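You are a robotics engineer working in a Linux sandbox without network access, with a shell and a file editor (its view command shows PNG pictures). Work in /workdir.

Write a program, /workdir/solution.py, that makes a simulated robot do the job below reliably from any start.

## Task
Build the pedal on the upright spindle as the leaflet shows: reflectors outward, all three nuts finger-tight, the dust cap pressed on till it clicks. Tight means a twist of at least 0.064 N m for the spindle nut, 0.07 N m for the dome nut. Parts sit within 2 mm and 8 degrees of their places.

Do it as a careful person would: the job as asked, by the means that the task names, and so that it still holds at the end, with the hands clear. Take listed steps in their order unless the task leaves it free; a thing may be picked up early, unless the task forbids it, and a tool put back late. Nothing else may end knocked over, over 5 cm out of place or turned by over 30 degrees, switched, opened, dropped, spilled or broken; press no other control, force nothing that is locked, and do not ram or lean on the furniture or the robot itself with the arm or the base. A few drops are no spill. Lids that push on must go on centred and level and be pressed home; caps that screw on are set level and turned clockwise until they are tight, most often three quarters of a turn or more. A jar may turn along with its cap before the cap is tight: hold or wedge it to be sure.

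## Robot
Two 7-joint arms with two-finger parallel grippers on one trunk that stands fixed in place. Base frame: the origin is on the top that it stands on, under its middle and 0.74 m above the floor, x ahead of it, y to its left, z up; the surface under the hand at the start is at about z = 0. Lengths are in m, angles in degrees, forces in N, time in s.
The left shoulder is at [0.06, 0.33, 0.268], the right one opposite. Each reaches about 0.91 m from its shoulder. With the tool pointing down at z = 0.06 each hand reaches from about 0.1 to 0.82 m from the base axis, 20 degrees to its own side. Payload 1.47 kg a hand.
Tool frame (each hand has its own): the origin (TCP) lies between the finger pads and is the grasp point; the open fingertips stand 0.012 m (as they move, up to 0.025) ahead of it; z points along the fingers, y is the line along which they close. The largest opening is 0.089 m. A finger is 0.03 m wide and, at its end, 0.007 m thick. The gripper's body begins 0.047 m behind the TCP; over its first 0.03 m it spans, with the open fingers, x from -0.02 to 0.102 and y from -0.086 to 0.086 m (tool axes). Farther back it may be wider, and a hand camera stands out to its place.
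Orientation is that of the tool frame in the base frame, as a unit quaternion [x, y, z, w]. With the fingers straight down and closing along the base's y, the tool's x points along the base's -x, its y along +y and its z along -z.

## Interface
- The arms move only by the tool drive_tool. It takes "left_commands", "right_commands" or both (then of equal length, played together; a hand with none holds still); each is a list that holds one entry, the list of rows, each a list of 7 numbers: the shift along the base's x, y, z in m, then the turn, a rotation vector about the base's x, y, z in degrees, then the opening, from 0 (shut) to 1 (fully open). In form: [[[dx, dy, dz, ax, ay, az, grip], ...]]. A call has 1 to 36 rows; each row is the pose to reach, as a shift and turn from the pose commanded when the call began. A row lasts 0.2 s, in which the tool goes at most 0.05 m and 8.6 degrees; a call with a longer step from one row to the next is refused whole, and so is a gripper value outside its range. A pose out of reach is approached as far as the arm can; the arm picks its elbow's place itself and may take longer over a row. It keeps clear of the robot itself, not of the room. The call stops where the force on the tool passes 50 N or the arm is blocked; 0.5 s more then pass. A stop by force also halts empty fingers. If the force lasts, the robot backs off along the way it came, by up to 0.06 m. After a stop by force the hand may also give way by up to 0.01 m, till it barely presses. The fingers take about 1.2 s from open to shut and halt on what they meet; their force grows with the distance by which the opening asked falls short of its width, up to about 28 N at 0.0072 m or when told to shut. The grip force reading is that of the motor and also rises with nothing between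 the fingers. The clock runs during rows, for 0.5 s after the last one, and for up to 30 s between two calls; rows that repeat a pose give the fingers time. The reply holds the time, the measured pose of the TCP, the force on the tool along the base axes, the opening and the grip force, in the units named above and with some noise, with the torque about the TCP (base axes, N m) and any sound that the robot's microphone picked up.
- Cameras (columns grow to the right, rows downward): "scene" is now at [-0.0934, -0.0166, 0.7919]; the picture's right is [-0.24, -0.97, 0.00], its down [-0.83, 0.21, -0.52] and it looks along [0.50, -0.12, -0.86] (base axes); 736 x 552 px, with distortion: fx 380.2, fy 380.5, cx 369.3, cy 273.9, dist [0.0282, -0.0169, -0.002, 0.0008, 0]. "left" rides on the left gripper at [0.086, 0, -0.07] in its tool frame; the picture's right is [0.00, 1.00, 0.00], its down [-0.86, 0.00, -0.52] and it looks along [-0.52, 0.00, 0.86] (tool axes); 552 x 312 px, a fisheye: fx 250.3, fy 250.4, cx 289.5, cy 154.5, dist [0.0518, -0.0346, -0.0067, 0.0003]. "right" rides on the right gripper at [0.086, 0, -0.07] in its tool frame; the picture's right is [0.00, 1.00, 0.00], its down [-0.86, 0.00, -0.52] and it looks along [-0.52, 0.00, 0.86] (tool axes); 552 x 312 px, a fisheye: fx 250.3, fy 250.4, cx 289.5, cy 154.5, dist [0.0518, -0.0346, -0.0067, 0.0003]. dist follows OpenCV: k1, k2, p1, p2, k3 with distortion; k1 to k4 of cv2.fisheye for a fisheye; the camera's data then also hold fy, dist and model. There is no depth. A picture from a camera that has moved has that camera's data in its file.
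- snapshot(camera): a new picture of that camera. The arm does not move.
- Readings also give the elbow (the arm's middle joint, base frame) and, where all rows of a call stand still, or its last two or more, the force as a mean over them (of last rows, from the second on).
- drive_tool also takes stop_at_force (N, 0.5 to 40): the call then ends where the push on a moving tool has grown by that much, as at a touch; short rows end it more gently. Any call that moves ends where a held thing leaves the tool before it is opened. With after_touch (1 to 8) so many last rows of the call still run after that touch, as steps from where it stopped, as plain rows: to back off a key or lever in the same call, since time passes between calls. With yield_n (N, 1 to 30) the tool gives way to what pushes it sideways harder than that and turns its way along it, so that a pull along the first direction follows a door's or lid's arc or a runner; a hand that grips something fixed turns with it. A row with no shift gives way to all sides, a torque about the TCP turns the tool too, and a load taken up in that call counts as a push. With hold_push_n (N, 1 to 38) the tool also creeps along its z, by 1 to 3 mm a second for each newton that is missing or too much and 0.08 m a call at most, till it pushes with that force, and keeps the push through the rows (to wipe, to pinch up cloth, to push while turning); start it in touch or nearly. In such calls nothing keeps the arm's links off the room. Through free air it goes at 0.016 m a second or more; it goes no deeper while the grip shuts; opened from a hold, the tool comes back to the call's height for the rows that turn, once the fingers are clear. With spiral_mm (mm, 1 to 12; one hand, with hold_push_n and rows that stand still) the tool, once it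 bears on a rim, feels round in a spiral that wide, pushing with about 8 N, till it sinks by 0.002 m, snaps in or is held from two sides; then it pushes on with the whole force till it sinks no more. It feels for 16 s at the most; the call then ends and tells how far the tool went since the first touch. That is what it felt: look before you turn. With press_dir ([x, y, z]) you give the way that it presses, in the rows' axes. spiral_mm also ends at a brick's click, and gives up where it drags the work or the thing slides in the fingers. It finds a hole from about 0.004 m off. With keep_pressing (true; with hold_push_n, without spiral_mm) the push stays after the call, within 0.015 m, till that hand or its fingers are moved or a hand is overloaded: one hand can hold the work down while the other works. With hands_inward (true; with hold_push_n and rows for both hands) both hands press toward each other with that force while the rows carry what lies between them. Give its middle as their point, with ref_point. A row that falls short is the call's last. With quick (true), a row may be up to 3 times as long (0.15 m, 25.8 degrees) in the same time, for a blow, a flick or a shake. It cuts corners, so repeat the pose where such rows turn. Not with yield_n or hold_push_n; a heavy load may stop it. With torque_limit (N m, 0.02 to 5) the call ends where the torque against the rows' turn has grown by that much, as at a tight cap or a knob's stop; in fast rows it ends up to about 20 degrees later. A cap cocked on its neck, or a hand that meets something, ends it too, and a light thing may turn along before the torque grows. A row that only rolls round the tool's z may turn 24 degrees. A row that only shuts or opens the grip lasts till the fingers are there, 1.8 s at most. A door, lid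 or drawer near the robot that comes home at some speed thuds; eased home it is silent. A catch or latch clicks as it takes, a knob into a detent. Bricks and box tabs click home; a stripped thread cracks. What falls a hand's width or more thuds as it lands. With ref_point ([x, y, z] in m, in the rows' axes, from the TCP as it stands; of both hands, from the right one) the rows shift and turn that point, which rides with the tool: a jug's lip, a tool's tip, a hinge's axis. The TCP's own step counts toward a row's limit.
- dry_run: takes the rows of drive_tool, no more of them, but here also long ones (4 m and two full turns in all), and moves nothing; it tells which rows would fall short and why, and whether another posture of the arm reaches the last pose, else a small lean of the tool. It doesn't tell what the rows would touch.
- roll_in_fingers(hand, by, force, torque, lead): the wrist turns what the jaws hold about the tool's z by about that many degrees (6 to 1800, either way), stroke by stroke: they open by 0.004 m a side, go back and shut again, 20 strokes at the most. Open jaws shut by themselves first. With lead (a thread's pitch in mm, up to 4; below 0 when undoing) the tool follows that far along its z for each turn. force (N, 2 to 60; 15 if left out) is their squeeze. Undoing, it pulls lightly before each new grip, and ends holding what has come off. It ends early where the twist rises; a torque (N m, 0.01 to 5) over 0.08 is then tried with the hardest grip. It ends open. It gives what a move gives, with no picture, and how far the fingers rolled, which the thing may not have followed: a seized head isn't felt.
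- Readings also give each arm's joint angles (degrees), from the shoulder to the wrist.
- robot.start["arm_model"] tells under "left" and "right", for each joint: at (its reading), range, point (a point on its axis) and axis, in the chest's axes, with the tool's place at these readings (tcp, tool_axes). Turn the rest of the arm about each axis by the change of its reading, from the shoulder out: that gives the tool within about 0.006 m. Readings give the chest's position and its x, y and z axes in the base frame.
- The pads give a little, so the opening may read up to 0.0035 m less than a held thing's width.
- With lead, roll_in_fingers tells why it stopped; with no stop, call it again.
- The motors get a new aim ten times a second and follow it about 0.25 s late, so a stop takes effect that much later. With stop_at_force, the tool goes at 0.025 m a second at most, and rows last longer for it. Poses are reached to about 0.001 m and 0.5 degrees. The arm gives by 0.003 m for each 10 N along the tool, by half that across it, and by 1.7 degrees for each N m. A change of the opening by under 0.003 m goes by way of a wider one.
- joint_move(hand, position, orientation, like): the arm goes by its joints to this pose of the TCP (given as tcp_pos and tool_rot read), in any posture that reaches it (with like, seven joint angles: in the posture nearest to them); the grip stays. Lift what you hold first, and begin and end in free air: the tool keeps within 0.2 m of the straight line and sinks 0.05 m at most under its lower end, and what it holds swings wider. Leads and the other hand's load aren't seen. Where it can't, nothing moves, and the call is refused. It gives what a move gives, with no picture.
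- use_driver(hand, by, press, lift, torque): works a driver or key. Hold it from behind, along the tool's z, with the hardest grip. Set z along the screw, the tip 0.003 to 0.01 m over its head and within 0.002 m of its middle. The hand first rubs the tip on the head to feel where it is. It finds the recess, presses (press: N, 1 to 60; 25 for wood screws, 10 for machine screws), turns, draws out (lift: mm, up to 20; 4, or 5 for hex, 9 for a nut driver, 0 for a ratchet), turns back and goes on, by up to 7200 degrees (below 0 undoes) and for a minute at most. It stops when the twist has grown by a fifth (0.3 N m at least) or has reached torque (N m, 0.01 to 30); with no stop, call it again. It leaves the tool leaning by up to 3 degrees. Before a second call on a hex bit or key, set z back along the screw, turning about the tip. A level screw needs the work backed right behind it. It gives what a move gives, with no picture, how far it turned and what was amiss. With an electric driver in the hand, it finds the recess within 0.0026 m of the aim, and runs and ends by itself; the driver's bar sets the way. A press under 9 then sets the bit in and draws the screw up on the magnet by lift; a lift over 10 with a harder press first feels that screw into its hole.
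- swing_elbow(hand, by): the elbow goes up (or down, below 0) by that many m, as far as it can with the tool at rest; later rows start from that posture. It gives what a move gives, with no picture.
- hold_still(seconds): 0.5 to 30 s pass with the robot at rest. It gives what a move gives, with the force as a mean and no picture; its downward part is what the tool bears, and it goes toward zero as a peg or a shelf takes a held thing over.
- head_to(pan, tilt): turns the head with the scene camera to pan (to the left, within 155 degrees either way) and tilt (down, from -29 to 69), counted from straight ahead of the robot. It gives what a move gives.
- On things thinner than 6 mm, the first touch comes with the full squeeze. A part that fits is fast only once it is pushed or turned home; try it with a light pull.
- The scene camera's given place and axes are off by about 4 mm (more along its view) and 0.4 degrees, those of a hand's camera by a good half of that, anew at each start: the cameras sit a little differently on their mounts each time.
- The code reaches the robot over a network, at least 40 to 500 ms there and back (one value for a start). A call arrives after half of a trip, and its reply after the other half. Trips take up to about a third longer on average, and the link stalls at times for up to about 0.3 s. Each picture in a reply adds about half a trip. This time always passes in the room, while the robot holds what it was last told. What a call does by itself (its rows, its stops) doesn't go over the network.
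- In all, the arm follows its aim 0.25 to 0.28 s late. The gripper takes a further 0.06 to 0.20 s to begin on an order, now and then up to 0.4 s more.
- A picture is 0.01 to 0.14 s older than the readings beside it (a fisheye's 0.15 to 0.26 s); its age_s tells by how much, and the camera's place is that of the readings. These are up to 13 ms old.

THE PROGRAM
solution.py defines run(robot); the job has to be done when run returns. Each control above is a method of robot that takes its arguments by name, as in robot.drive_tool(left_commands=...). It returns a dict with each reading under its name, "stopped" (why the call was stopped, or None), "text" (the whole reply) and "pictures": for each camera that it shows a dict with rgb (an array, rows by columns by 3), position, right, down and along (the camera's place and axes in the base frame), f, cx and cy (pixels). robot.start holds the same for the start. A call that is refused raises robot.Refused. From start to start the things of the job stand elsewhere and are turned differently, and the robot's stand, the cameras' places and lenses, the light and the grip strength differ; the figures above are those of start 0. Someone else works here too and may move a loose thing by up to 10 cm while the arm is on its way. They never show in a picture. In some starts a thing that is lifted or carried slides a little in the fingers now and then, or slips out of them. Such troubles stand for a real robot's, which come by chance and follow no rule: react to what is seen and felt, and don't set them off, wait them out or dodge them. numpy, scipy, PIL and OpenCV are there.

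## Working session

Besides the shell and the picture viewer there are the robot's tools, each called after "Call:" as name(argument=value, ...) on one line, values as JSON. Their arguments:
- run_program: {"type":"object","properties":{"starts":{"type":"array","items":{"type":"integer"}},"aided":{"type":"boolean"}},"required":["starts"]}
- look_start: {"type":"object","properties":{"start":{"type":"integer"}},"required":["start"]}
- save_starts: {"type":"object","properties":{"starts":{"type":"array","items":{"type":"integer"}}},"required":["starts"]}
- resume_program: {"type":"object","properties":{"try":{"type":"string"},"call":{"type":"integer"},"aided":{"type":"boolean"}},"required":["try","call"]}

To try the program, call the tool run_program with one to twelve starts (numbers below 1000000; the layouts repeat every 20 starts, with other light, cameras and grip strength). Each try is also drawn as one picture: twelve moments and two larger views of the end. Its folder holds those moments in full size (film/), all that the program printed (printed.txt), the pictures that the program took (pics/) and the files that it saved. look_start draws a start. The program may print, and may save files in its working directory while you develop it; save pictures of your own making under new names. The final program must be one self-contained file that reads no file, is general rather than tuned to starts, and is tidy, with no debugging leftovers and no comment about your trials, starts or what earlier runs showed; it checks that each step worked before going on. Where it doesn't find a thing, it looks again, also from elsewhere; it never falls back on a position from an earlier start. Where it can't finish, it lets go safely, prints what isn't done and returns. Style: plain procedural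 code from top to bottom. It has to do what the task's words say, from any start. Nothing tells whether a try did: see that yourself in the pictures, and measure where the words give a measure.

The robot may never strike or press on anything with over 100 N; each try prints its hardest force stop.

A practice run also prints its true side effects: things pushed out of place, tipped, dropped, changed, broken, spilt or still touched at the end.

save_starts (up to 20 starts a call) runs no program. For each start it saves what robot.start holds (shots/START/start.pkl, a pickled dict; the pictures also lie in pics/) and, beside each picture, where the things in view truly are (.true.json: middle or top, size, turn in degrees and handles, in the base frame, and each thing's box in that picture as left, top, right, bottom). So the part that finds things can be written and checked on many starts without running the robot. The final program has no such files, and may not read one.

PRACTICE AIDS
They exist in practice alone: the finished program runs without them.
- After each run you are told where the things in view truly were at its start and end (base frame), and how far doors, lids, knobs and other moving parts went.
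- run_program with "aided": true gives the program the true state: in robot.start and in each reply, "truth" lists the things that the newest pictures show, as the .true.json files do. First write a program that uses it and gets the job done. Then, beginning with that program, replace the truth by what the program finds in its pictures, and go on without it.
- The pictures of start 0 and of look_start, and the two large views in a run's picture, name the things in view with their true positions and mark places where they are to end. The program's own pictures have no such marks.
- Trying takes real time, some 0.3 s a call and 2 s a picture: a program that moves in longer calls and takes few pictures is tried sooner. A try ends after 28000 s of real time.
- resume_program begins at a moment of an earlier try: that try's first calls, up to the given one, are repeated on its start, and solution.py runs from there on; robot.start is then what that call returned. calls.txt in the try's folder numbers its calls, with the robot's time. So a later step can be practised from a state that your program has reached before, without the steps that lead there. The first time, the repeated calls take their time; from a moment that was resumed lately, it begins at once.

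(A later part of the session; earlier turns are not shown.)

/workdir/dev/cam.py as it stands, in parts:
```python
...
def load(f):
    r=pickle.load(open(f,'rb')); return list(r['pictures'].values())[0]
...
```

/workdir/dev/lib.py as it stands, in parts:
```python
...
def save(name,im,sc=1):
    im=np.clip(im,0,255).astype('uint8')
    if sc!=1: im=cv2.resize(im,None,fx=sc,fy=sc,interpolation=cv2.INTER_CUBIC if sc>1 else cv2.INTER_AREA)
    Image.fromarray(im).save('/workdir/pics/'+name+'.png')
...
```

Call:
run_program(starts=[302,304,305,306,309,312,314,315,316,319])

```text
start 302: the program ran to its end; ended at 2090 s after 1308 calls; force stops 0; side effects: none; picture: runs/048_start302/film.png
truly, at the start (base frame, m): large bearing middle [0.233, -0.06, 0.025], turned -84.0 degrees; pedal barrel middle [0.427, -0.255, 0.042], turned 81.0 degrees; small bearing middle [0.24, -0.128, 0.025], turned -84.0 degrees; brass washer middle [0.293, -0.054, 0.023], turned -84.0 degrees; pedal end plate middle [0.274, -0.386, 0.019], turned -90.0 degrees; rubber tread middle [0.128, -0.441, 0.031], turned 73.0 degrees; amber reflector middle [0.328, -0.418, 0.041], turned 0.0 degrees; rubber tread middle [0.365, -0.265, 0.031], turned -23.0 degrees; amber reflector middle [0.328, -0.354, 0.041], turned 0.0 degrees; spindle nut middle [0.3, -0.122, 0.025], turned -84.0 degrees; dust cap middle [0.125, -0.077, 0.01], turned -81.0 degrees; dome nut middle [0.19, -0.275, 0.007], turned -62.0 degrees; dome nut middle [0.304, -0.263, 0.013], turned 100.0 degrees; spoke guard middle [0.401, 0.06, 0.077], turned -90.0 degrees; shiny twenty-eight-tooth sprocket middle [0.353, 0.06, 0.065], turned -90.0 degrees; shiny twenty-tooth sprocket middle [0.256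, 0.06, 0.049], turned -90.0 degrees
truly, at the end (base frame, m): large bearing middle [0.298, -0.23, 0.039], turned -132.0 degrees; pedal barrel middle [0.298, -0.229, 0.078], turned 89.0 degrees; small bearing middle [0.298, -0.23, 0.118], turned -101.0 degrees; brass washer middle [0.298, -0.23, 0.122], turned -107.0 degrees; pedal end plate middle [0.299, -0.23, 0.109], turned -90.0 degrees; rubber tread middle [0.298, -0.258, 0.077], turned -92.0 degrees; amber reflector middle [0.297, -0.267, 0.076], turned -92.0 degrees; rubber tread middle [0.299, -0.201, 0.077], turned 91.0 degrees; amber reflector middle [0.298, -0.193, 0.076], turned 91.0 degrees; dust cap middle [0.298, -0.229, 0.126], turned -112.0 degrees; dome nut middle [0.299, -0.2, 0.117], turned 105.0 degrees; dome nut middle [0.298, -0.258, 0.117], turned 47.0 degrees; peg board middle [0.309, -0.087, 0.019], turned -84.0 degrees; peg board middle [0.305, -0.386, 0.012], turned -90.0 degrees; peg board middle [0.303, 0.438, 0.015], turned -90.0 degrees; leaflet middle [0.568, -0.15, 0.133], turned -92.0 degrees
The pedal is built.

start 304: the program ran to its end; ended at 1708 s after 1050 calls; force stops 0; side effects: none; picture: runs/048_start304/film.png
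truly, at the start (base frame, m): large bearing middle [0.286, 0.009, 0.025], turned -90.0 degrees; pedal barrel middle [0.421, -0.196, 0.042], turned -92.0 degrees; small bearing middle [0.286, -0.059, 0.025], turned -90.0 degrees; brass washer middle [0.346, 0.009, 0.023], turned -90.0 degrees; pedal end plate middle [0.228, -0.341, 0.019], turned -86.0 degrees; rubber tread middle [0.471, -0.417, 0.031], turned 33.0 degrees; amber reflector middle [0.283, -0.369, 0.041], turned 4.0 degrees; rubber tread middle [0.252, -0.18, 0.031], turned -49.0 degrees; amber reflector middle [0.279, -0.305, 0.041], turned 4.0 degrees; spindle nut middle [0.346, -0.059, 0.025], turned -90.0 degrees; dust cap middle [0.173, -0.103, 0.01], turned 151.0 degrees; dome nut middle [0.319, -0.123, 0.007], turned 27.0 degrees; dome nut middle [0.185, -0.175, 0.007], turned 55.0 degrees; spoke guard middle [0.451, 0.11, 0.077], turned -90.0 degrees; shiny twenty-eight-tooth sprocket middle [0.403, 0.11, 0.065], turned -90.0 degrees; peg board middle [0.259, -0.339, 0.012], turned -86.0 degrees
truly, at the end (base frame, m): large bearing middle [0.348, -0.18, 0.039], turned -118.0 degrees; pedal barrel middle [0.348, -0.179, 0.078], turned -90.0 degrees; small bearing middle [0.348, -0.18, 0.118], turned -101.0 degrees; brass washer middle [0.348, -0.18, 0.122], turned -92.0 degrees; pedal end plate middle [0.348, -0.179, 0.109], turned -90.0 degrees; rubber tread middle [0.348, -0.208, 0.077], turned -90.0 degrees; amber reflector middle [0.348, -0.142, 0.076], turned 90.0 degrees; rubber tread middle [0.348, -0.15, 0.077], turned 90.0 degrees; amber reflector middle [0.349, -0.216, 0.076], turned -90.0 degrees; spindle nut middle [0.348, -0.18, 0.126], turned -105.0 degrees; dust cap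 middle [0.348, -0.179, 0.127], turned -179.0 degrees; dome nut middle [0.348, -0.15, 0.117], turned 49.0 degrees; dome nut middle [0.348, -0.208, 0.117], turned -74.0 degrees; leaflet middle [0.596, -0.171, 0.133], turned -92.0 degrees; peg board middle [0.358, -0.025, 0.019], turned -90.0 degrees; lockring middle [0.253, 0.4, 0.007], turned -90.0 degrees
The pedal is built.

start 305: the program ran to its end; ended at 1768 s after 1059 calls; force stops 0; side effects: none; picture: runs/048_start305/film.png
truly, at the start (base frame, m): large bearing middle [0.186, 0.059, 0.025], turned -90.0 degrees; pedal barrel middle [0.344, -0.137, 0.042], turned 133.0 degrees; small bearing middle [0.186, -0.009, 0.025], turned -90.0 degrees; brass washer middle [0.246, 0.059, 0.023], turned -90.0 degrees; pedal end plate middle [0.226, -0.285, 0.019], turned -90.0 degrees; rubber tread middle [0.162, -0.409, 0.031], turned 107.0 degrees; amber reflector middle [0.28, -0.317, 0.041], turned 0.0 degrees; rubber tread middle [0.308, -0.29, 0.041], turned -1.0 degrees; amber reflector middle [0.28, -0.253, 0.041], turned 0.0 degrees; spindle nut middle [0.246, -0.009, 0.025], turned -90.0 degrees; dust cap middle [0.017, -0.208, 0.01], turned 56.0 degrees; dome nut middle [0.142, -0.083, 0.007], turned 137.0 degrees; dome nut middle [0.319, -0.381, 0.007], turned 25.0 degrees; leaflet middle [0.528, -0.097, 0.133], turned -91.0 degrees; spoke guard middle [0.351, 0.16, 0.077], turned -90.0 degrees; shiny twenty-eight-tooth sprocket middle [0.303, 0.16, 0.065], turned -90.0 degrees
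truly, at the end (base frame, m): large bearing middle [0.248, -0.13, 0.039], turned -100.0 degrees; pedal barrel middle [0.249, -0.13, 0.078], turned 90.0 degrees; small bearing middle [0.248, -0.13, 0.118], turned -101.0 degrees; brass washer middle [0.248, -0.13, 0.122], turned -102.0 degrees; pedal end plate middle [0.249, -0.13, 0.109], turned 90.0 degrees; rubber tread middle [0.249, -0.158, 0.077], turned -90.0 degrees; amber reflector middle [0.25, -0.167, 0.076], turned 91.0 degrees; rubber tread middle [0.249, -0.101, 0.077], turned 89.0 degrees; amber reflector middle [0.249, -0.092, 0.076], turned 89.0 degrees; spindle nut middle [0.248, -0.13, 0.126], turned -105.0 degrees; dust cap middle [0.248, -0.13, 0.127], turned 42.0 degrees; dome nut middle [0.249, -0.101, 0.117], turned -135.0 degrees; dome nut middle [0.249, -0.159, 0.117], turned -136.0 degrees; peg board middle [0.256, -0.286, 0.012], turned -90.0 degrees; peg board middle [0.258, 0.025, 0.019], turned -90.0 degrees; leaflet middle [0.528, -0.097, 0.133], turned -91.0 degrees
The pedal is built.

start 306: the program ran to its end; ended at 1771 s after 1167 calls; force stops 0; side effects: none; picture: runs/048_start306/film.png
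truly, at the start (base frame, m): large bearing middle [0.232, 0.041, 0.025], turned -90.0 degrees; pedal barrel middle [0.111, -0.152, 0.042], turned 142.0 degrees; small bearing middle [0.232, -0.027, 0.025], turned -90.0 degrees; brass washer middle [0.292, 0.041, 0.023], turned -90.0 degrees; pedal end plate middle [0.292, -0.27, 0.019], turned -92.0 degrees; rubber tread middle [0.224, -0.315, 0.041], turned -1.0 degrees; amber reflector middle [0.345, -0.304, 0.041], turned -2.0 degrees; rubber tread middle [0.217, -0.072, 0.012], turned 74.0 degrees; amber reflector middle [0.348, -0.24, 0.041], turned -2.0 degrees; spindle nut middle [0.292, -0.027, 0.025], turned -90.0 degrees; dust cap middle [0.389, -0.127, 0.01], turned 59.0 degrees; dome nut middle [0.195, -0.19, 0.007], turned -66.0 degrees; dome nut middle [0.193, -0.242, 0.007], turned -45.0 degrees; spoke guard middle [0.401, 0.16, 0.077], turned -90.0 degrees; shiny twenty-eight-tooth sprocket middle [0.353, 0.16, 0.065], turned -90.0 degrees; shiny sixteen-tooth sprocket middle [0.304, 0.16, 0.041], turned -90.0 degrees
truly, at the end (base frame, m): large bearing middle [0.298, -0.13, 0.039], turned -112.0 degrees; pedal barrel middle [0.299, -0.13, 0.078], turned 90.0 degrees; small bearing middle [0.298, -0.13, 0.118], turned -101.0 degrees; brass washer middle [0.298, -0.13, 0.122], turned -99.0 degrees; pedal end plate middle [0.299, -0.129, 0.109], turned -90.0 degrees; rubber tread middle [0.298, -0.159, 0.077], turned -92.0 degrees; amber reflector middle [0.298, -0.168, 0.076], turned 87.0 degrees; rubber tread middle [0.299, -0.101, 0.077], turned 89.0 degrees; amber reflector middle [0.299, -0.092, 0.076], turned 89.0 degrees; spindle nut middle [0.298, -0.13, 0.126], turned -105.0 degrees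; dust cap middle [0.299, -0.13, 0.126], turned 10.0 degrees; dome nut middle [0.299, -0.159, 0.117], turned 105.0 degrees; dome nut middle [0.299, -0.101, 0.117], turned -134.0 degrees; peg board middle [0.304, 0.006, 0.019], turned -90.0 degrees; peg board middle [0.324, -0.271, 0.012], turned -92.0 degrees; leaflet middle [0.552, -0.183, 0.133], turned -87.0 degrees
The pedal is built.

start 309: the program ran to its end; ended at 1638 s after 1162 calls; force stops 0; side effects: none; picture: runs/048_start309/film.png
truly, at the start (base frame, m): large bearing middle [0.194, -0.222, 0.025], turned -86.0 degrees; pedal barrel middle [0.147, -0.467, 0.042], turned -56.0 degrees; small bearing middle [0.199, -0.29, 0.025], turned -86.0 degrees; brass washer middle [0.254, -0.218, 0.023], turned -86.0 degrees; pedal end plate middle [0.326, -0.535, 0.019], turned -90.0 degrees; rubber tread middle [0.272, -0.634, 0.031], turned 12.0 degrees; amber reflector middle [0.38, -0.567, 0.041], turned 0.0 degrees; rubber tread middle [0.159, -0.588, 0.031], turned 168.0 degrees; amber reflector middle [0.38, -0.503, 0.041], turned 0.0 degrees; spindle nut middle [0.258, -0.286, 0.025], turned -86.0 degrees; dust cap middle [0.283, -0.375, 0.01], turned -54.0 degrees; dome nut middle [0.428, -0.556, 0.017], turned 59.0 degrees; dome nut middle [0.281, -0.581, 0.017], turned -146.0 degrees; spoke guard middle [0.451, -0.09, 0.077], turned -90.0 degrees; shiny twenty-eight-tooth sprocket middle [0.403, -0.09, 0.065], turned -90.0 degrees; shiny sixteen-tooth sprocket middle [0.354, -0.09, 0.041], turned -90.0 degrees
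truly, at the end (base frame, m): large bearing middle [0.348, -0.38, 0.039], turned -150.0 degrees; pedal barrel middle [0.348, -0.379, 0.078], turned -91.0 degrees; small bearing middle [0.348, -0.38, 0.118], turned -101.0 degrees; brass washer middle [0.348, -0.38, 0.122], turned -125.0 degrees; pedal end plate middle [0.348, -0.38, 0.109], turned -90.0 degrees; rubber tread middle [0.348, -0.408, 0.077], turned -91.0 degrees; amber reflector middle [0.348, -0.342, 0.076], turned -90.0 degrees; rubber tread middle [0.348, -0.351, 0.077], turned 90.0 degrees; amber reflector middle [0.348, -0.416, 0.076], turned 90.0 degrees; spindle nut middle [0.348, -0.38, 0.126], turned -129.0 degrees; dust cap middle [0.348, -0.379, 0.126], turned 119.0 degrees; dome nut middle [0.348, -0.35, 0.117], turned -71.0 degrees; dome nut middle [0.348, -0.408, 0.117], turned -16.0 degrees; leaflet middle [0.596, -0.424, 0.133], turned -94.0 degrees; peg board middle [0.268, -0.251, 0.019], turned -86.0 degrees; peg board middle [0.357, -0.535, 0.012], turned -90.0 degrees
Trying again: the dome nut is not where it was.
The pedal is built.

start 312: the program ran to its end; ended at 1786 s after 1234 calls; force stops 0; side effects: none; picture: runs/048_start312/film.png
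truly, at the start (base frame, m): large bearing middle [0.286, 0.009, 0.025], turned -90.0 degrees; pedal barrel middle [0.158, -0.063, 0.042], turned 132.0 degrees; small bearing middle [0.286, -0.059, 0.025], turned -90.0 degrees; brass washer middle [0.346, 0.009, 0.023], turned -90.0 degrees; pedal end plate middle [0.342, -0.34, 0.019], turned -90.0 degrees; rubber tread middle [0.177, -0.261, 0.031], turned 90.0 degrees; amber reflector middle [0.396, -0.372, 0.041], turned 0.0 degrees; rubber tread middle [0.287, -0.448, 0.031], turned -154.0 degrees; amber reflector middle [0.396, -0.308, 0.041], turned 0.0 degrees; spindle nut middle [0.346, -0.059, 0.025], turned -90.0 degrees; dust cap middle [0.195, -0.14, 0.01], turned 86.0 degrees; dome nut middle [0.194, -0.207, 0.007], turned 44.0 degrees; dome nut middle [0.25, -0.19, 0.007], turned -24.0 degrees; peg board middle [0.374, -0.34, 0.012], turned -90.0 degrees; shiny twenty-eight-tooth sprocket middle [0.403, 0.11, 0.065], turned -90.0 degrees; spoke guard middle [0.451, 0.11, 0.077], turned -90.0 degrees
truly, at the end (base frame, m): large bearing middle [0.348, -0.18, 0.039], turned -123.0 degrees; pedal barrel middle [0.348, -0.179, 0.078], turned 90.0 degrees; small bearing middle [0.348, -0.179, 0.118], turned -146.0 degrees; pedal end plate middle [0.349, -0.179, 0.109], turned -90.0 degrees; rubber tread middle [0.348, -0.208, 0.077], turned -91.0 degrees; amber reflector middle [0.348, -0.142, 0.076], turned 91.0 degrees; rubber tread middle [0.348, -0.151, 0.077], turned 90.0 degrees; amber reflector middle [0.349, -0.217, 0.076], turned 89.0 degrees; dust cap middle [0.348, -0.179, 0.126], turned 62.0 degrees; dome nut middle [0.348, -0.15, 0.117], turned -136.0 degrees; dome nut middle [0.348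, -0.208, 0.117], turned 168.0 degrees; leaflet middle [0.59, -0.215, 0.133], turned -89.0 degrees; peg board middle [0.358, -0.025, 0.019], turned -90.0 degrees; peg board middle [0.373, -0.339, 0.012], turned -90.0 degrees; lockring middle [0.253, 0.4, 0.007], turned -90.0 degrees; peg board middle [0.353, 0.488, 0.015], turned -90.0 degrees
Trying again: the fingers missed the dome nut.
The pedal is built.

start 314: the program ran to its end; ended at 1796 s after 1186 calls; force stops 0; side effects: none; picture: runs/048_start314/film.png
truly, at the start (base frame, m): large bearing middle [0.281, 0.106, 0.025], turned -95.0 degrees; pedal barrel middle [0.179, -0.145, 0.042], turned 5.0 degrees; small bearing middle [0.275, 0.038, 0.025], turned -95.0 degrees; brass washer middle [0.34, 0.101, 0.023], turned -95.0 degrees; pedal end plate middle [0.338, -0.238, 0.019], turned -92.0 degrees; rubber tread middle [0.234, -0.339, 0.031], turned -68.0 degrees; amber reflector middle [0.391, -0.273, 0.041], turned -2.0 degrees; rubber tread middle [0.158, 0.002, 0.031], turned 55.0 degrees; amber reflector middle [0.394, -0.209, 0.041], turned -2.0 degrees; spindle nut middle [0.335, 0.033, 0.025], turned -95.0 degrees; dust cap middle [0.5, -0.358, 0.01], turned -127.0 degrees; dome nut middle [0.388, -0.241, 0.017], turned 131.0 degrees; dome nut middle [0.194, -0.216, 0.007], turned 74.0 degrees; peg board middle [0.37, -0.24, 0.012], turned -92.0 degrees; leaflet middle [0.591, -0.068, 0.133], turned -91.0 degrees; shiny twenty-eight-tooth sprocket middle [0.403, 0.21, 0.065], turned -90.0 degrees
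truly, at the end (base frame, m): large bearing middle [0.348, -0.08, 0.039], turned -107.0 degrees; pedal barrel middle [0.348, -0.08, 0.078], turned -90.0 degrees; small bearing middle [0.348, -0.08, 0.118], turned -101.0 degrees; pedal end plate middle [0.348, -0.081, 0.109], turned -90.0 degrees; rubber tread middle [0.348, -0.052, 0.077], turned 90.0 degrees; amber reflector middle [0.348, -0.043, 0.076], turned 90.0 degrees; rubber tread middle [0.348, -0.11, 0.077], turned -91.0 degrees; amber reflector middle [0.349, -0.118, 0.076], turned 90.0 degrees; dust cap middle [0.348, -0.08, 0.126], turned -126.0 degrees; dome nut middle [0.348, -0.109, 0.117], turned -72.0 degrees; dome nut middle [0.348, -0.051, 0.117], turned -74.0 degrees; leaflet middle [0.591, -0.068, 0.133], turned -91.0 degrees; peg board middle [0.35, 0.066, 0.019], turned -95.0 degrees; peg board middle [0.368, -0.243, 0.012], turned -86.0 degrees; axle end cap middle [0.253, 0.42, 0.01], turned -90.0 degrees; sprocket spacer middle [0.257, 0.332, 0.027], turned -90.0 degrees
Trying again: the fingers missed the dome nut.
The pedal is built.

start 315: the program ran to its end; ended at 2051 s after 1368 calls; force stops 0; side effects: none; picture: runs/048_start315/film.png
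truly, at the start (base frame, m): large bearing middle [0.286, 0.109, 0.025], turned -90.0 degrees; pedal barrel middle [0.45, -0.059, 0.042], turned 79.0 degrees; small bearing middle [0.286, 0.041, 0.025], turned -90.0 degrees; brass washer middle [0.346, 0.109, 0.023], turned -90.0 degrees; pedal end plate middle [0.227, -0.254, 0.019], turned -70.0 degrees; rubber tread middle [0.42, -0.263, 0.031], turned 137.0 degrees; amber reflector middle [0.289, -0.266, 0.041], turned 20.0 degrees; rubber tread middle [0.41, -0.355, 0.031], turned 154.0 degrees; amber reflector middle [0.267, -0.206, 0.041], turned 20.0 degrees; spindle nut middle [0.346, 0.041, 0.025], turned -90.0 degrees; dust cap middle [0.157, 0.031, 0.01], turned 78.0 degrees; dome nut middle [0.374, -0.028, 0.006], turned -4.0 degrees; spoke guard middle [0.451, 0.21, 0.077], turned -90.0 degrees; shiny twenty-eight-tooth sprocket middle [0.403, 0.21, 0.065], turned -90.0 degrees; shiny twenty-tooth sprocket middle [0.306, 0.21, 0.049], turned -90.0 degrees; shiny sixteen-tooth sprocket middle [0.354, 0.21, 0.041], turned -90.0 degrees
truly, at the end (base frame, m): large bearing middle [0.348, -0.08, 0.039], turned -125.0 degrees; pedal barrel middle [0.348, -0.08, 0.078], turned 90.0 degrees; small bearing middle [0.348, -0.08, 0.118], turned -101.0 degrees; pedal end plate middle [0.348, -0.08, 0.109], turned 90.0 degrees; rubber tread middle [0.348, -0.051, 0.077], turned 91.0 degrees; amber reflector middle [0.347, -0.117, 0.076], turned 89.0 degrees; rubber tread middle [0.348, -0.109, 0.077], turned -90.0 degrees; amber reflector middle [0.349, -0.043, 0.076], turned 91.0 degrees; spindle nut middle [0.348, -0.08, 0.126], turned 106.0 degrees; dust cap middle [0.348, -0.08, 0.126], turned 125.0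 degrees; dome nut middle [0.348, -0.109, 0.117], turned 106.0 degrees; dome nut middle [0.348, -0.051, 0.117], turned 108.0 degrees; peg board middle [0.358, 0.075, 0.019], turned -90.0 degrees; axle end cap middle [0.253, 0.42, 0.01], turned -90.0 degrees; sprocket spacer middle [0.257, 0.332, 0.027], turned -90.0 degrees; lockring middle [0.253, 0.5, 0.007], turned -90.0 degrees
Trying again: the fingers missed the dome nut.
Trying again: the tread slipped out of the fingers.
The pedal is built.

start 316: the program ran to its end; ended at 1793 s after 1257 calls; force stops 0; side effects: none; picture: runs/048_start316/film.png
truly, at the start (base frame, m): large bearing middle [0.236, 0.059, 0.025], turned -90.0 degrees; pedal barrel middle [0.33, -0.117, 0.048], turned -76.0 degrees; small bearing middle [0.236, -0.009, 0.025], turned -90.0 degrees; brass washer middle [0.296, 0.059, 0.023], turned -90.0 degrees; pedal end plate middle [0.29, -0.315, 0.019], turned -108.0 degrees; rubber tread middle [0.155, -0.152, 0.031], turned -50.0 degrees; amber reflector middle [0.331, -0.362, 0.041], turned -18.0 degrees; rubber tread middle [0.087, -0.073, 0.031], turned -116.0 degrees; amber reflector middle [0.351, -0.301, 0.041], turned -18.0 degrees; spindle nut middle [0.296, -0.009, 0.025], turned -90.0 degrees; dust cap middle [0.2, -0.101, 0.01], turned -96.0 degrees; dome nut middle [0.43, -0.299, 0.017], turned 114.0 degrees; dome nut middle [0.419, -0.089, 0.007], turned -58.0 degrees; spoke guard middle [0.401, 0.16, 0.077], turned -90.0 degrees; shiny twenty-eight-tooth sprocket middle [0.353, 0.16, 0.065], turned -90.0 degrees; shiny sixteen-tooth sprocket middle [0.304, 0.16, 0.041], turned -90.0 degrees
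truly, at the end (base frame, m): large bearing middle [0.298, -0.13, 0.039], turned -100.0 degrees; pedal barrel middle [0.299, -0.129, 0.078], turned -91.0 degrees; small bearing middle [0.298, -0.129, 0.118], turned -125.0 degrees; brass washer middle [0.298, -0.13, 0.122], turned -102.0 degrees; pedal end plate middle [0.299, -0.13, 0.109], turned -90.0 degrees; rubber tread middle [0.299, -0.101, 0.077], turned 89.0 degrees; amber reflector middle [0.299, -0.092, 0.076], turned 89.0 degrees; rubber tread middle [0.299, -0.159, 0.077], turned -91.0 degrees; amber reflector middle [0.299, -0.167, 0.076], turned 89.0 degrees; spindle nut middle [0.298, -0.13, 0.126], turned -105.0 degrees; dust cap middle [0.299, -0.13, 0.127], turned -41.0 degrees; dome nut middle [0.299, -0.158, 0.117], turned 46.0 degrees; dome nut middle [0.299, -0.1, 0.117], turned -78.0 degrees; peg board middle [0.308, 0.025, 0.019], turned -90.0 degrees; leaflet middle [0.564, -0.128, 0.133], turned -93.0 degrees; lockring middle [0.203, 0.45, 0.007], turned -90.0 degrees
The pedal is built.

start 319: the program ran to its end; ended at 1757 s after 1143 calls; force stops 0; side effects: none; picture: runs/048_start319/film.png
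truly, at the start (base frame, m): large bearing middle [0.286, -0.041, 0.025], turned -90.0 degrees; pedal barrel middle [0.495, -0.071, 0.042], turned 92.0 degrees; small bearing middle [0.286, -0.109, 0.025], turned -90.0 degrees; brass washer middle [0.346, -0.041, 0.023], turned -90.0 degrees; pedal end plate middle [0.316, -0.422, 0.019], turned -93.0 degrees; rubber tread middle [0.226, -0.225, 0.031], turned 5.0 degrees; amber reflector middle [0.369, -0.457, 0.041], turned -3.0 degrees; rubber tread middle [0.253, -0.321, 0.031], turned 59.0 degrees; amber reflector middle [0.372, -0.393, 0.041], turned -3.0 degrees; spindle nut middle [0.346, -0.109, 0.025], turned -90.0 degrees; dust cap middle [0.181, -0.362, 0.01], turned -6.0 degrees; dome nut middle [0.237, -0.281, 0.007], turned 77.0 degrees; dome nut middle [0.411, -0.379, 0.017], turned 33.0 degrees; spoke guard middle [0.451, 0.06, 0.077], turned -90.0 degrees; shiny twenty-eight-tooth sprocket middle [0.403, 0.06, 0.065], turned -90.0 degrees; shiny sixteen-tooth sprocket middle [0.354, 0.06, 0.041], turned -90.0 degrees
truly, at the end (base frame, m): large bearing middle [0.348, -0.23, 0.039], turned -123.0 degrees; pedal barrel middle [0.349, -0.23, 0.078], turned 90.0 degrees; small bearing middle [0.348, -0.23, 0.118], turned -103.0 degrees; brass washer middle [0.348, -0.23, 0.122], turned -108.0 degrees; pedal end plate middle [0.348, -0.229, 0.109], turned -90.0 degrees; rubber tread middle [0.349, -0.201, 0.077], turned 90.0 degrees; amber reflector middle [0.349, -0.192, 0.076], turned 90.0 degrees; rubber tread middle [0.349, -0.258, 0.077], turned -89.0 degrees; amber reflector middle [0.349, -0.267, 0.076], turned 92.0 degrees; spindle nut middle [0.348, -0.23, 0.126], turned -161.0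 degrees; dust cap middle [0.349, -0.23, 0.126], turned 95.0 degrees; dome nut middle [0.349, -0.259, 0.117], turned 48.0 degrees; dome nut middle [0.349, -0.201, 0.117], turned -136.0 degrees; peg board middle [0.358, -0.075, 0.019], turned -90.0 degrees; leaflet middle [0.627, -0.23, 0.133], turned -90.0 degrees; peg board middle [0.348, -0.423, 0.012], turned -93.0 degrees
The pedal is built.
```

View /workdir/runs/048_start315/film.png

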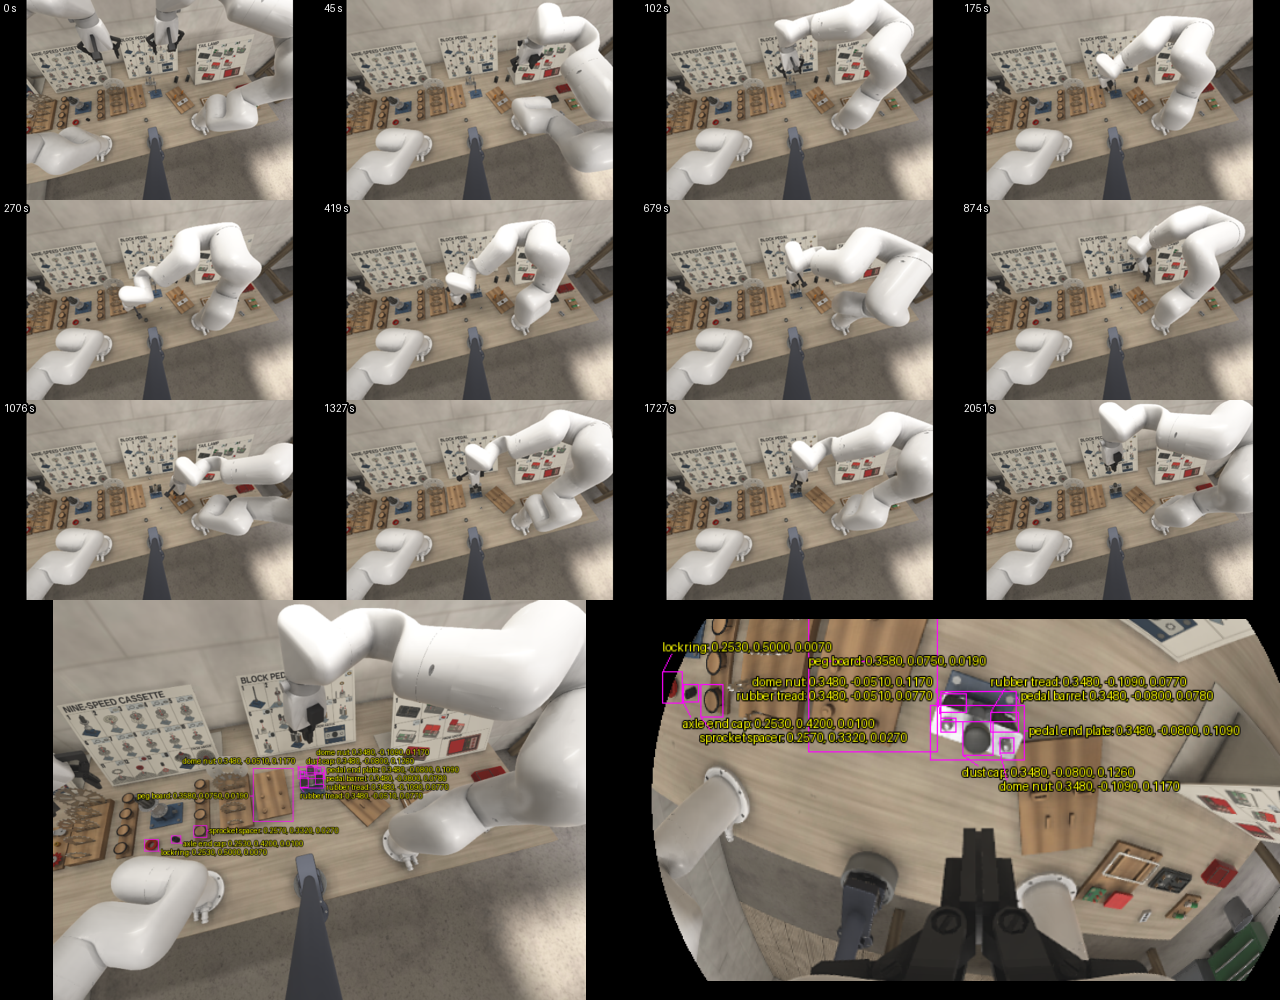

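```bash
cd /workdir; cmp solution.py bak/solution_048.py && echo same; ls runs/048_start312 | head; ls runs/048_start312/pics | wc -l; ls runs/048_start312/pics | tail -4; for r in runs/048_*; do echo $r $(grep -c roll_in $r/calls.txt) "$(grep roll_in $r/calls.txt | tail -1 | cut -c1-200)"; done
```

```text
same
calls.txt
film
film.png
pics
printed.txt
solution.py
378
988_right.json
988_right.png
996_right.json
996_right.png
runs/048_start302 3 416 672.6 s roll_in_fingers
runs/048_start304 2 377 609.7 s roll_in_fingers
runs/048_start305 3 358 602.0 s roll_in_fingers
runs/048_start306 3 402 622.0 s roll_in_fingers
runs/048_start309 2 431 622.0 s roll_in_fingers
runs/048_start312 3 350 543.7 s roll_in_fingers
runs/048_start314 3 379 588.8 s roll_in_fingers
runs/048_start315 3 519 770.4 s roll_in_fingers
runs/048_start316 2 434 621.0 s roll_in_fingers
runs/048_start319 3 427 640.8 s roll_in_fingers
```

```bash
cd /workdir && cat > dev/nutpics.py <<'E'
import sys, glob, json, re, os, numpy as np, cv2
from PIL import Image, ImageDraw
rows=[]
for spec in sys.argv[1:]:
    run,xy=spec.split(':'); P=np.array([*map(float,xy.split(',')),0.123])
    calls=[l.split() for l in open(f'runs/{run}/calls.txt') if 'roll_in' in l]
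    a,b=int(calls[0][0]),int(calls[-1][0])
    ns=sorted(int(os.path.basename(p).split('_')[0]) for p in glob.glob(f'runs/{run}/pics/*_right.png'))
    def crop(n):
        j=json.load(open(f'runs/{run}/pics/{n:03d}_right.json')); im=Image.open(f'runs/{run}/pics/{n:03d}_right.png').convert('RGB')
        d=P-np.array(j['position']); l=np.array([d@j['right'],d@j['down'],d@j['along']]); r=np.hypot(*l[:2]); t=np.arctan2(r,l[2]); k=j['dist']
        t2=t*(1+k[0]*t**2+k[1]*t**4+k[2]*t**6); u=l[0]/r*t2*j['f']+j['cx']; v=l[1]/r*t2*j['f']+j['cy']
        w=0.022/np.linalg.norm(d)*j['f']
        c=im.crop((int(u-w),int(v-w),int(u+w),int(v+w))).resize((170,170),Image.BICUBIC); ImageDraw.Draw(c).text((2,2),f'{run[-3:]} {n}',fill=(255,255,0))
        return c,np.linalg.norm(d),t
    before=[c for c in (crop(n) for n in [n for n in ns if n<a][-11:-7])]
    after=[crop(n) for n in [n for n in ns if n>b][:2]]
    rows.append(np.hstack([np.array(c[0]) for c in before[-3:]+after]))
Image.fromarray(np.vstack(rows)).save('pics/nutpics.png')
E
python3 dev/nutpics.py 048_start302:0.298,-0.23 048_start312:0.348,-0.18 048_start314:0.348,-0.08 048_start315:0.348,-0.08
```

```text
(no output)
```

View /workdir/pics/nutpics.png

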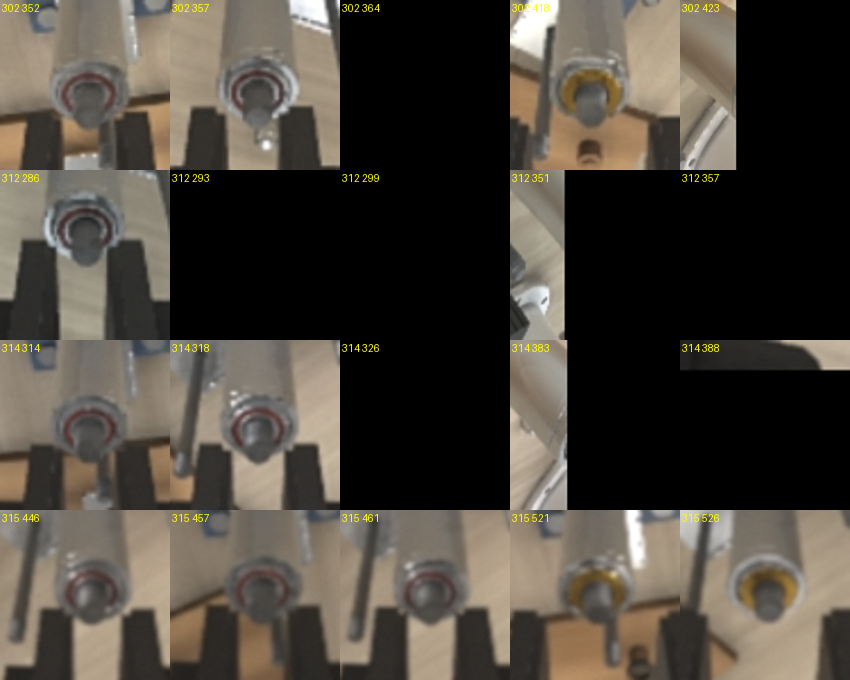

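```bash
cd /workdir && python3 - <<'E'
s=open('dev/nutpics.py').read()
i=s.index('    before='); j=s.index("Image.fromarray")
s=s[:i]+'''    cs=[c for c in (crop(n) for n in ns if a-25<n<b+110) if c[1]<0.2 and c[2]<0.5][:9]
    rows.append(np.hstack([np.array(c[0].resize((140,140))) for c in cs]+[np.zeros((140,140,3),np.uint8)]*(9-len(cs))))
'''+s[j:]
open('dev/nutpics.py','w').write(s)
E
python3 dev/nutpics.py 048_start302:0.298,-0.23 048_start312:0.348,-0.18 048_start314:0.348,-0.08 048_start315:0.348,-0.08
```

```text
(no output)
```

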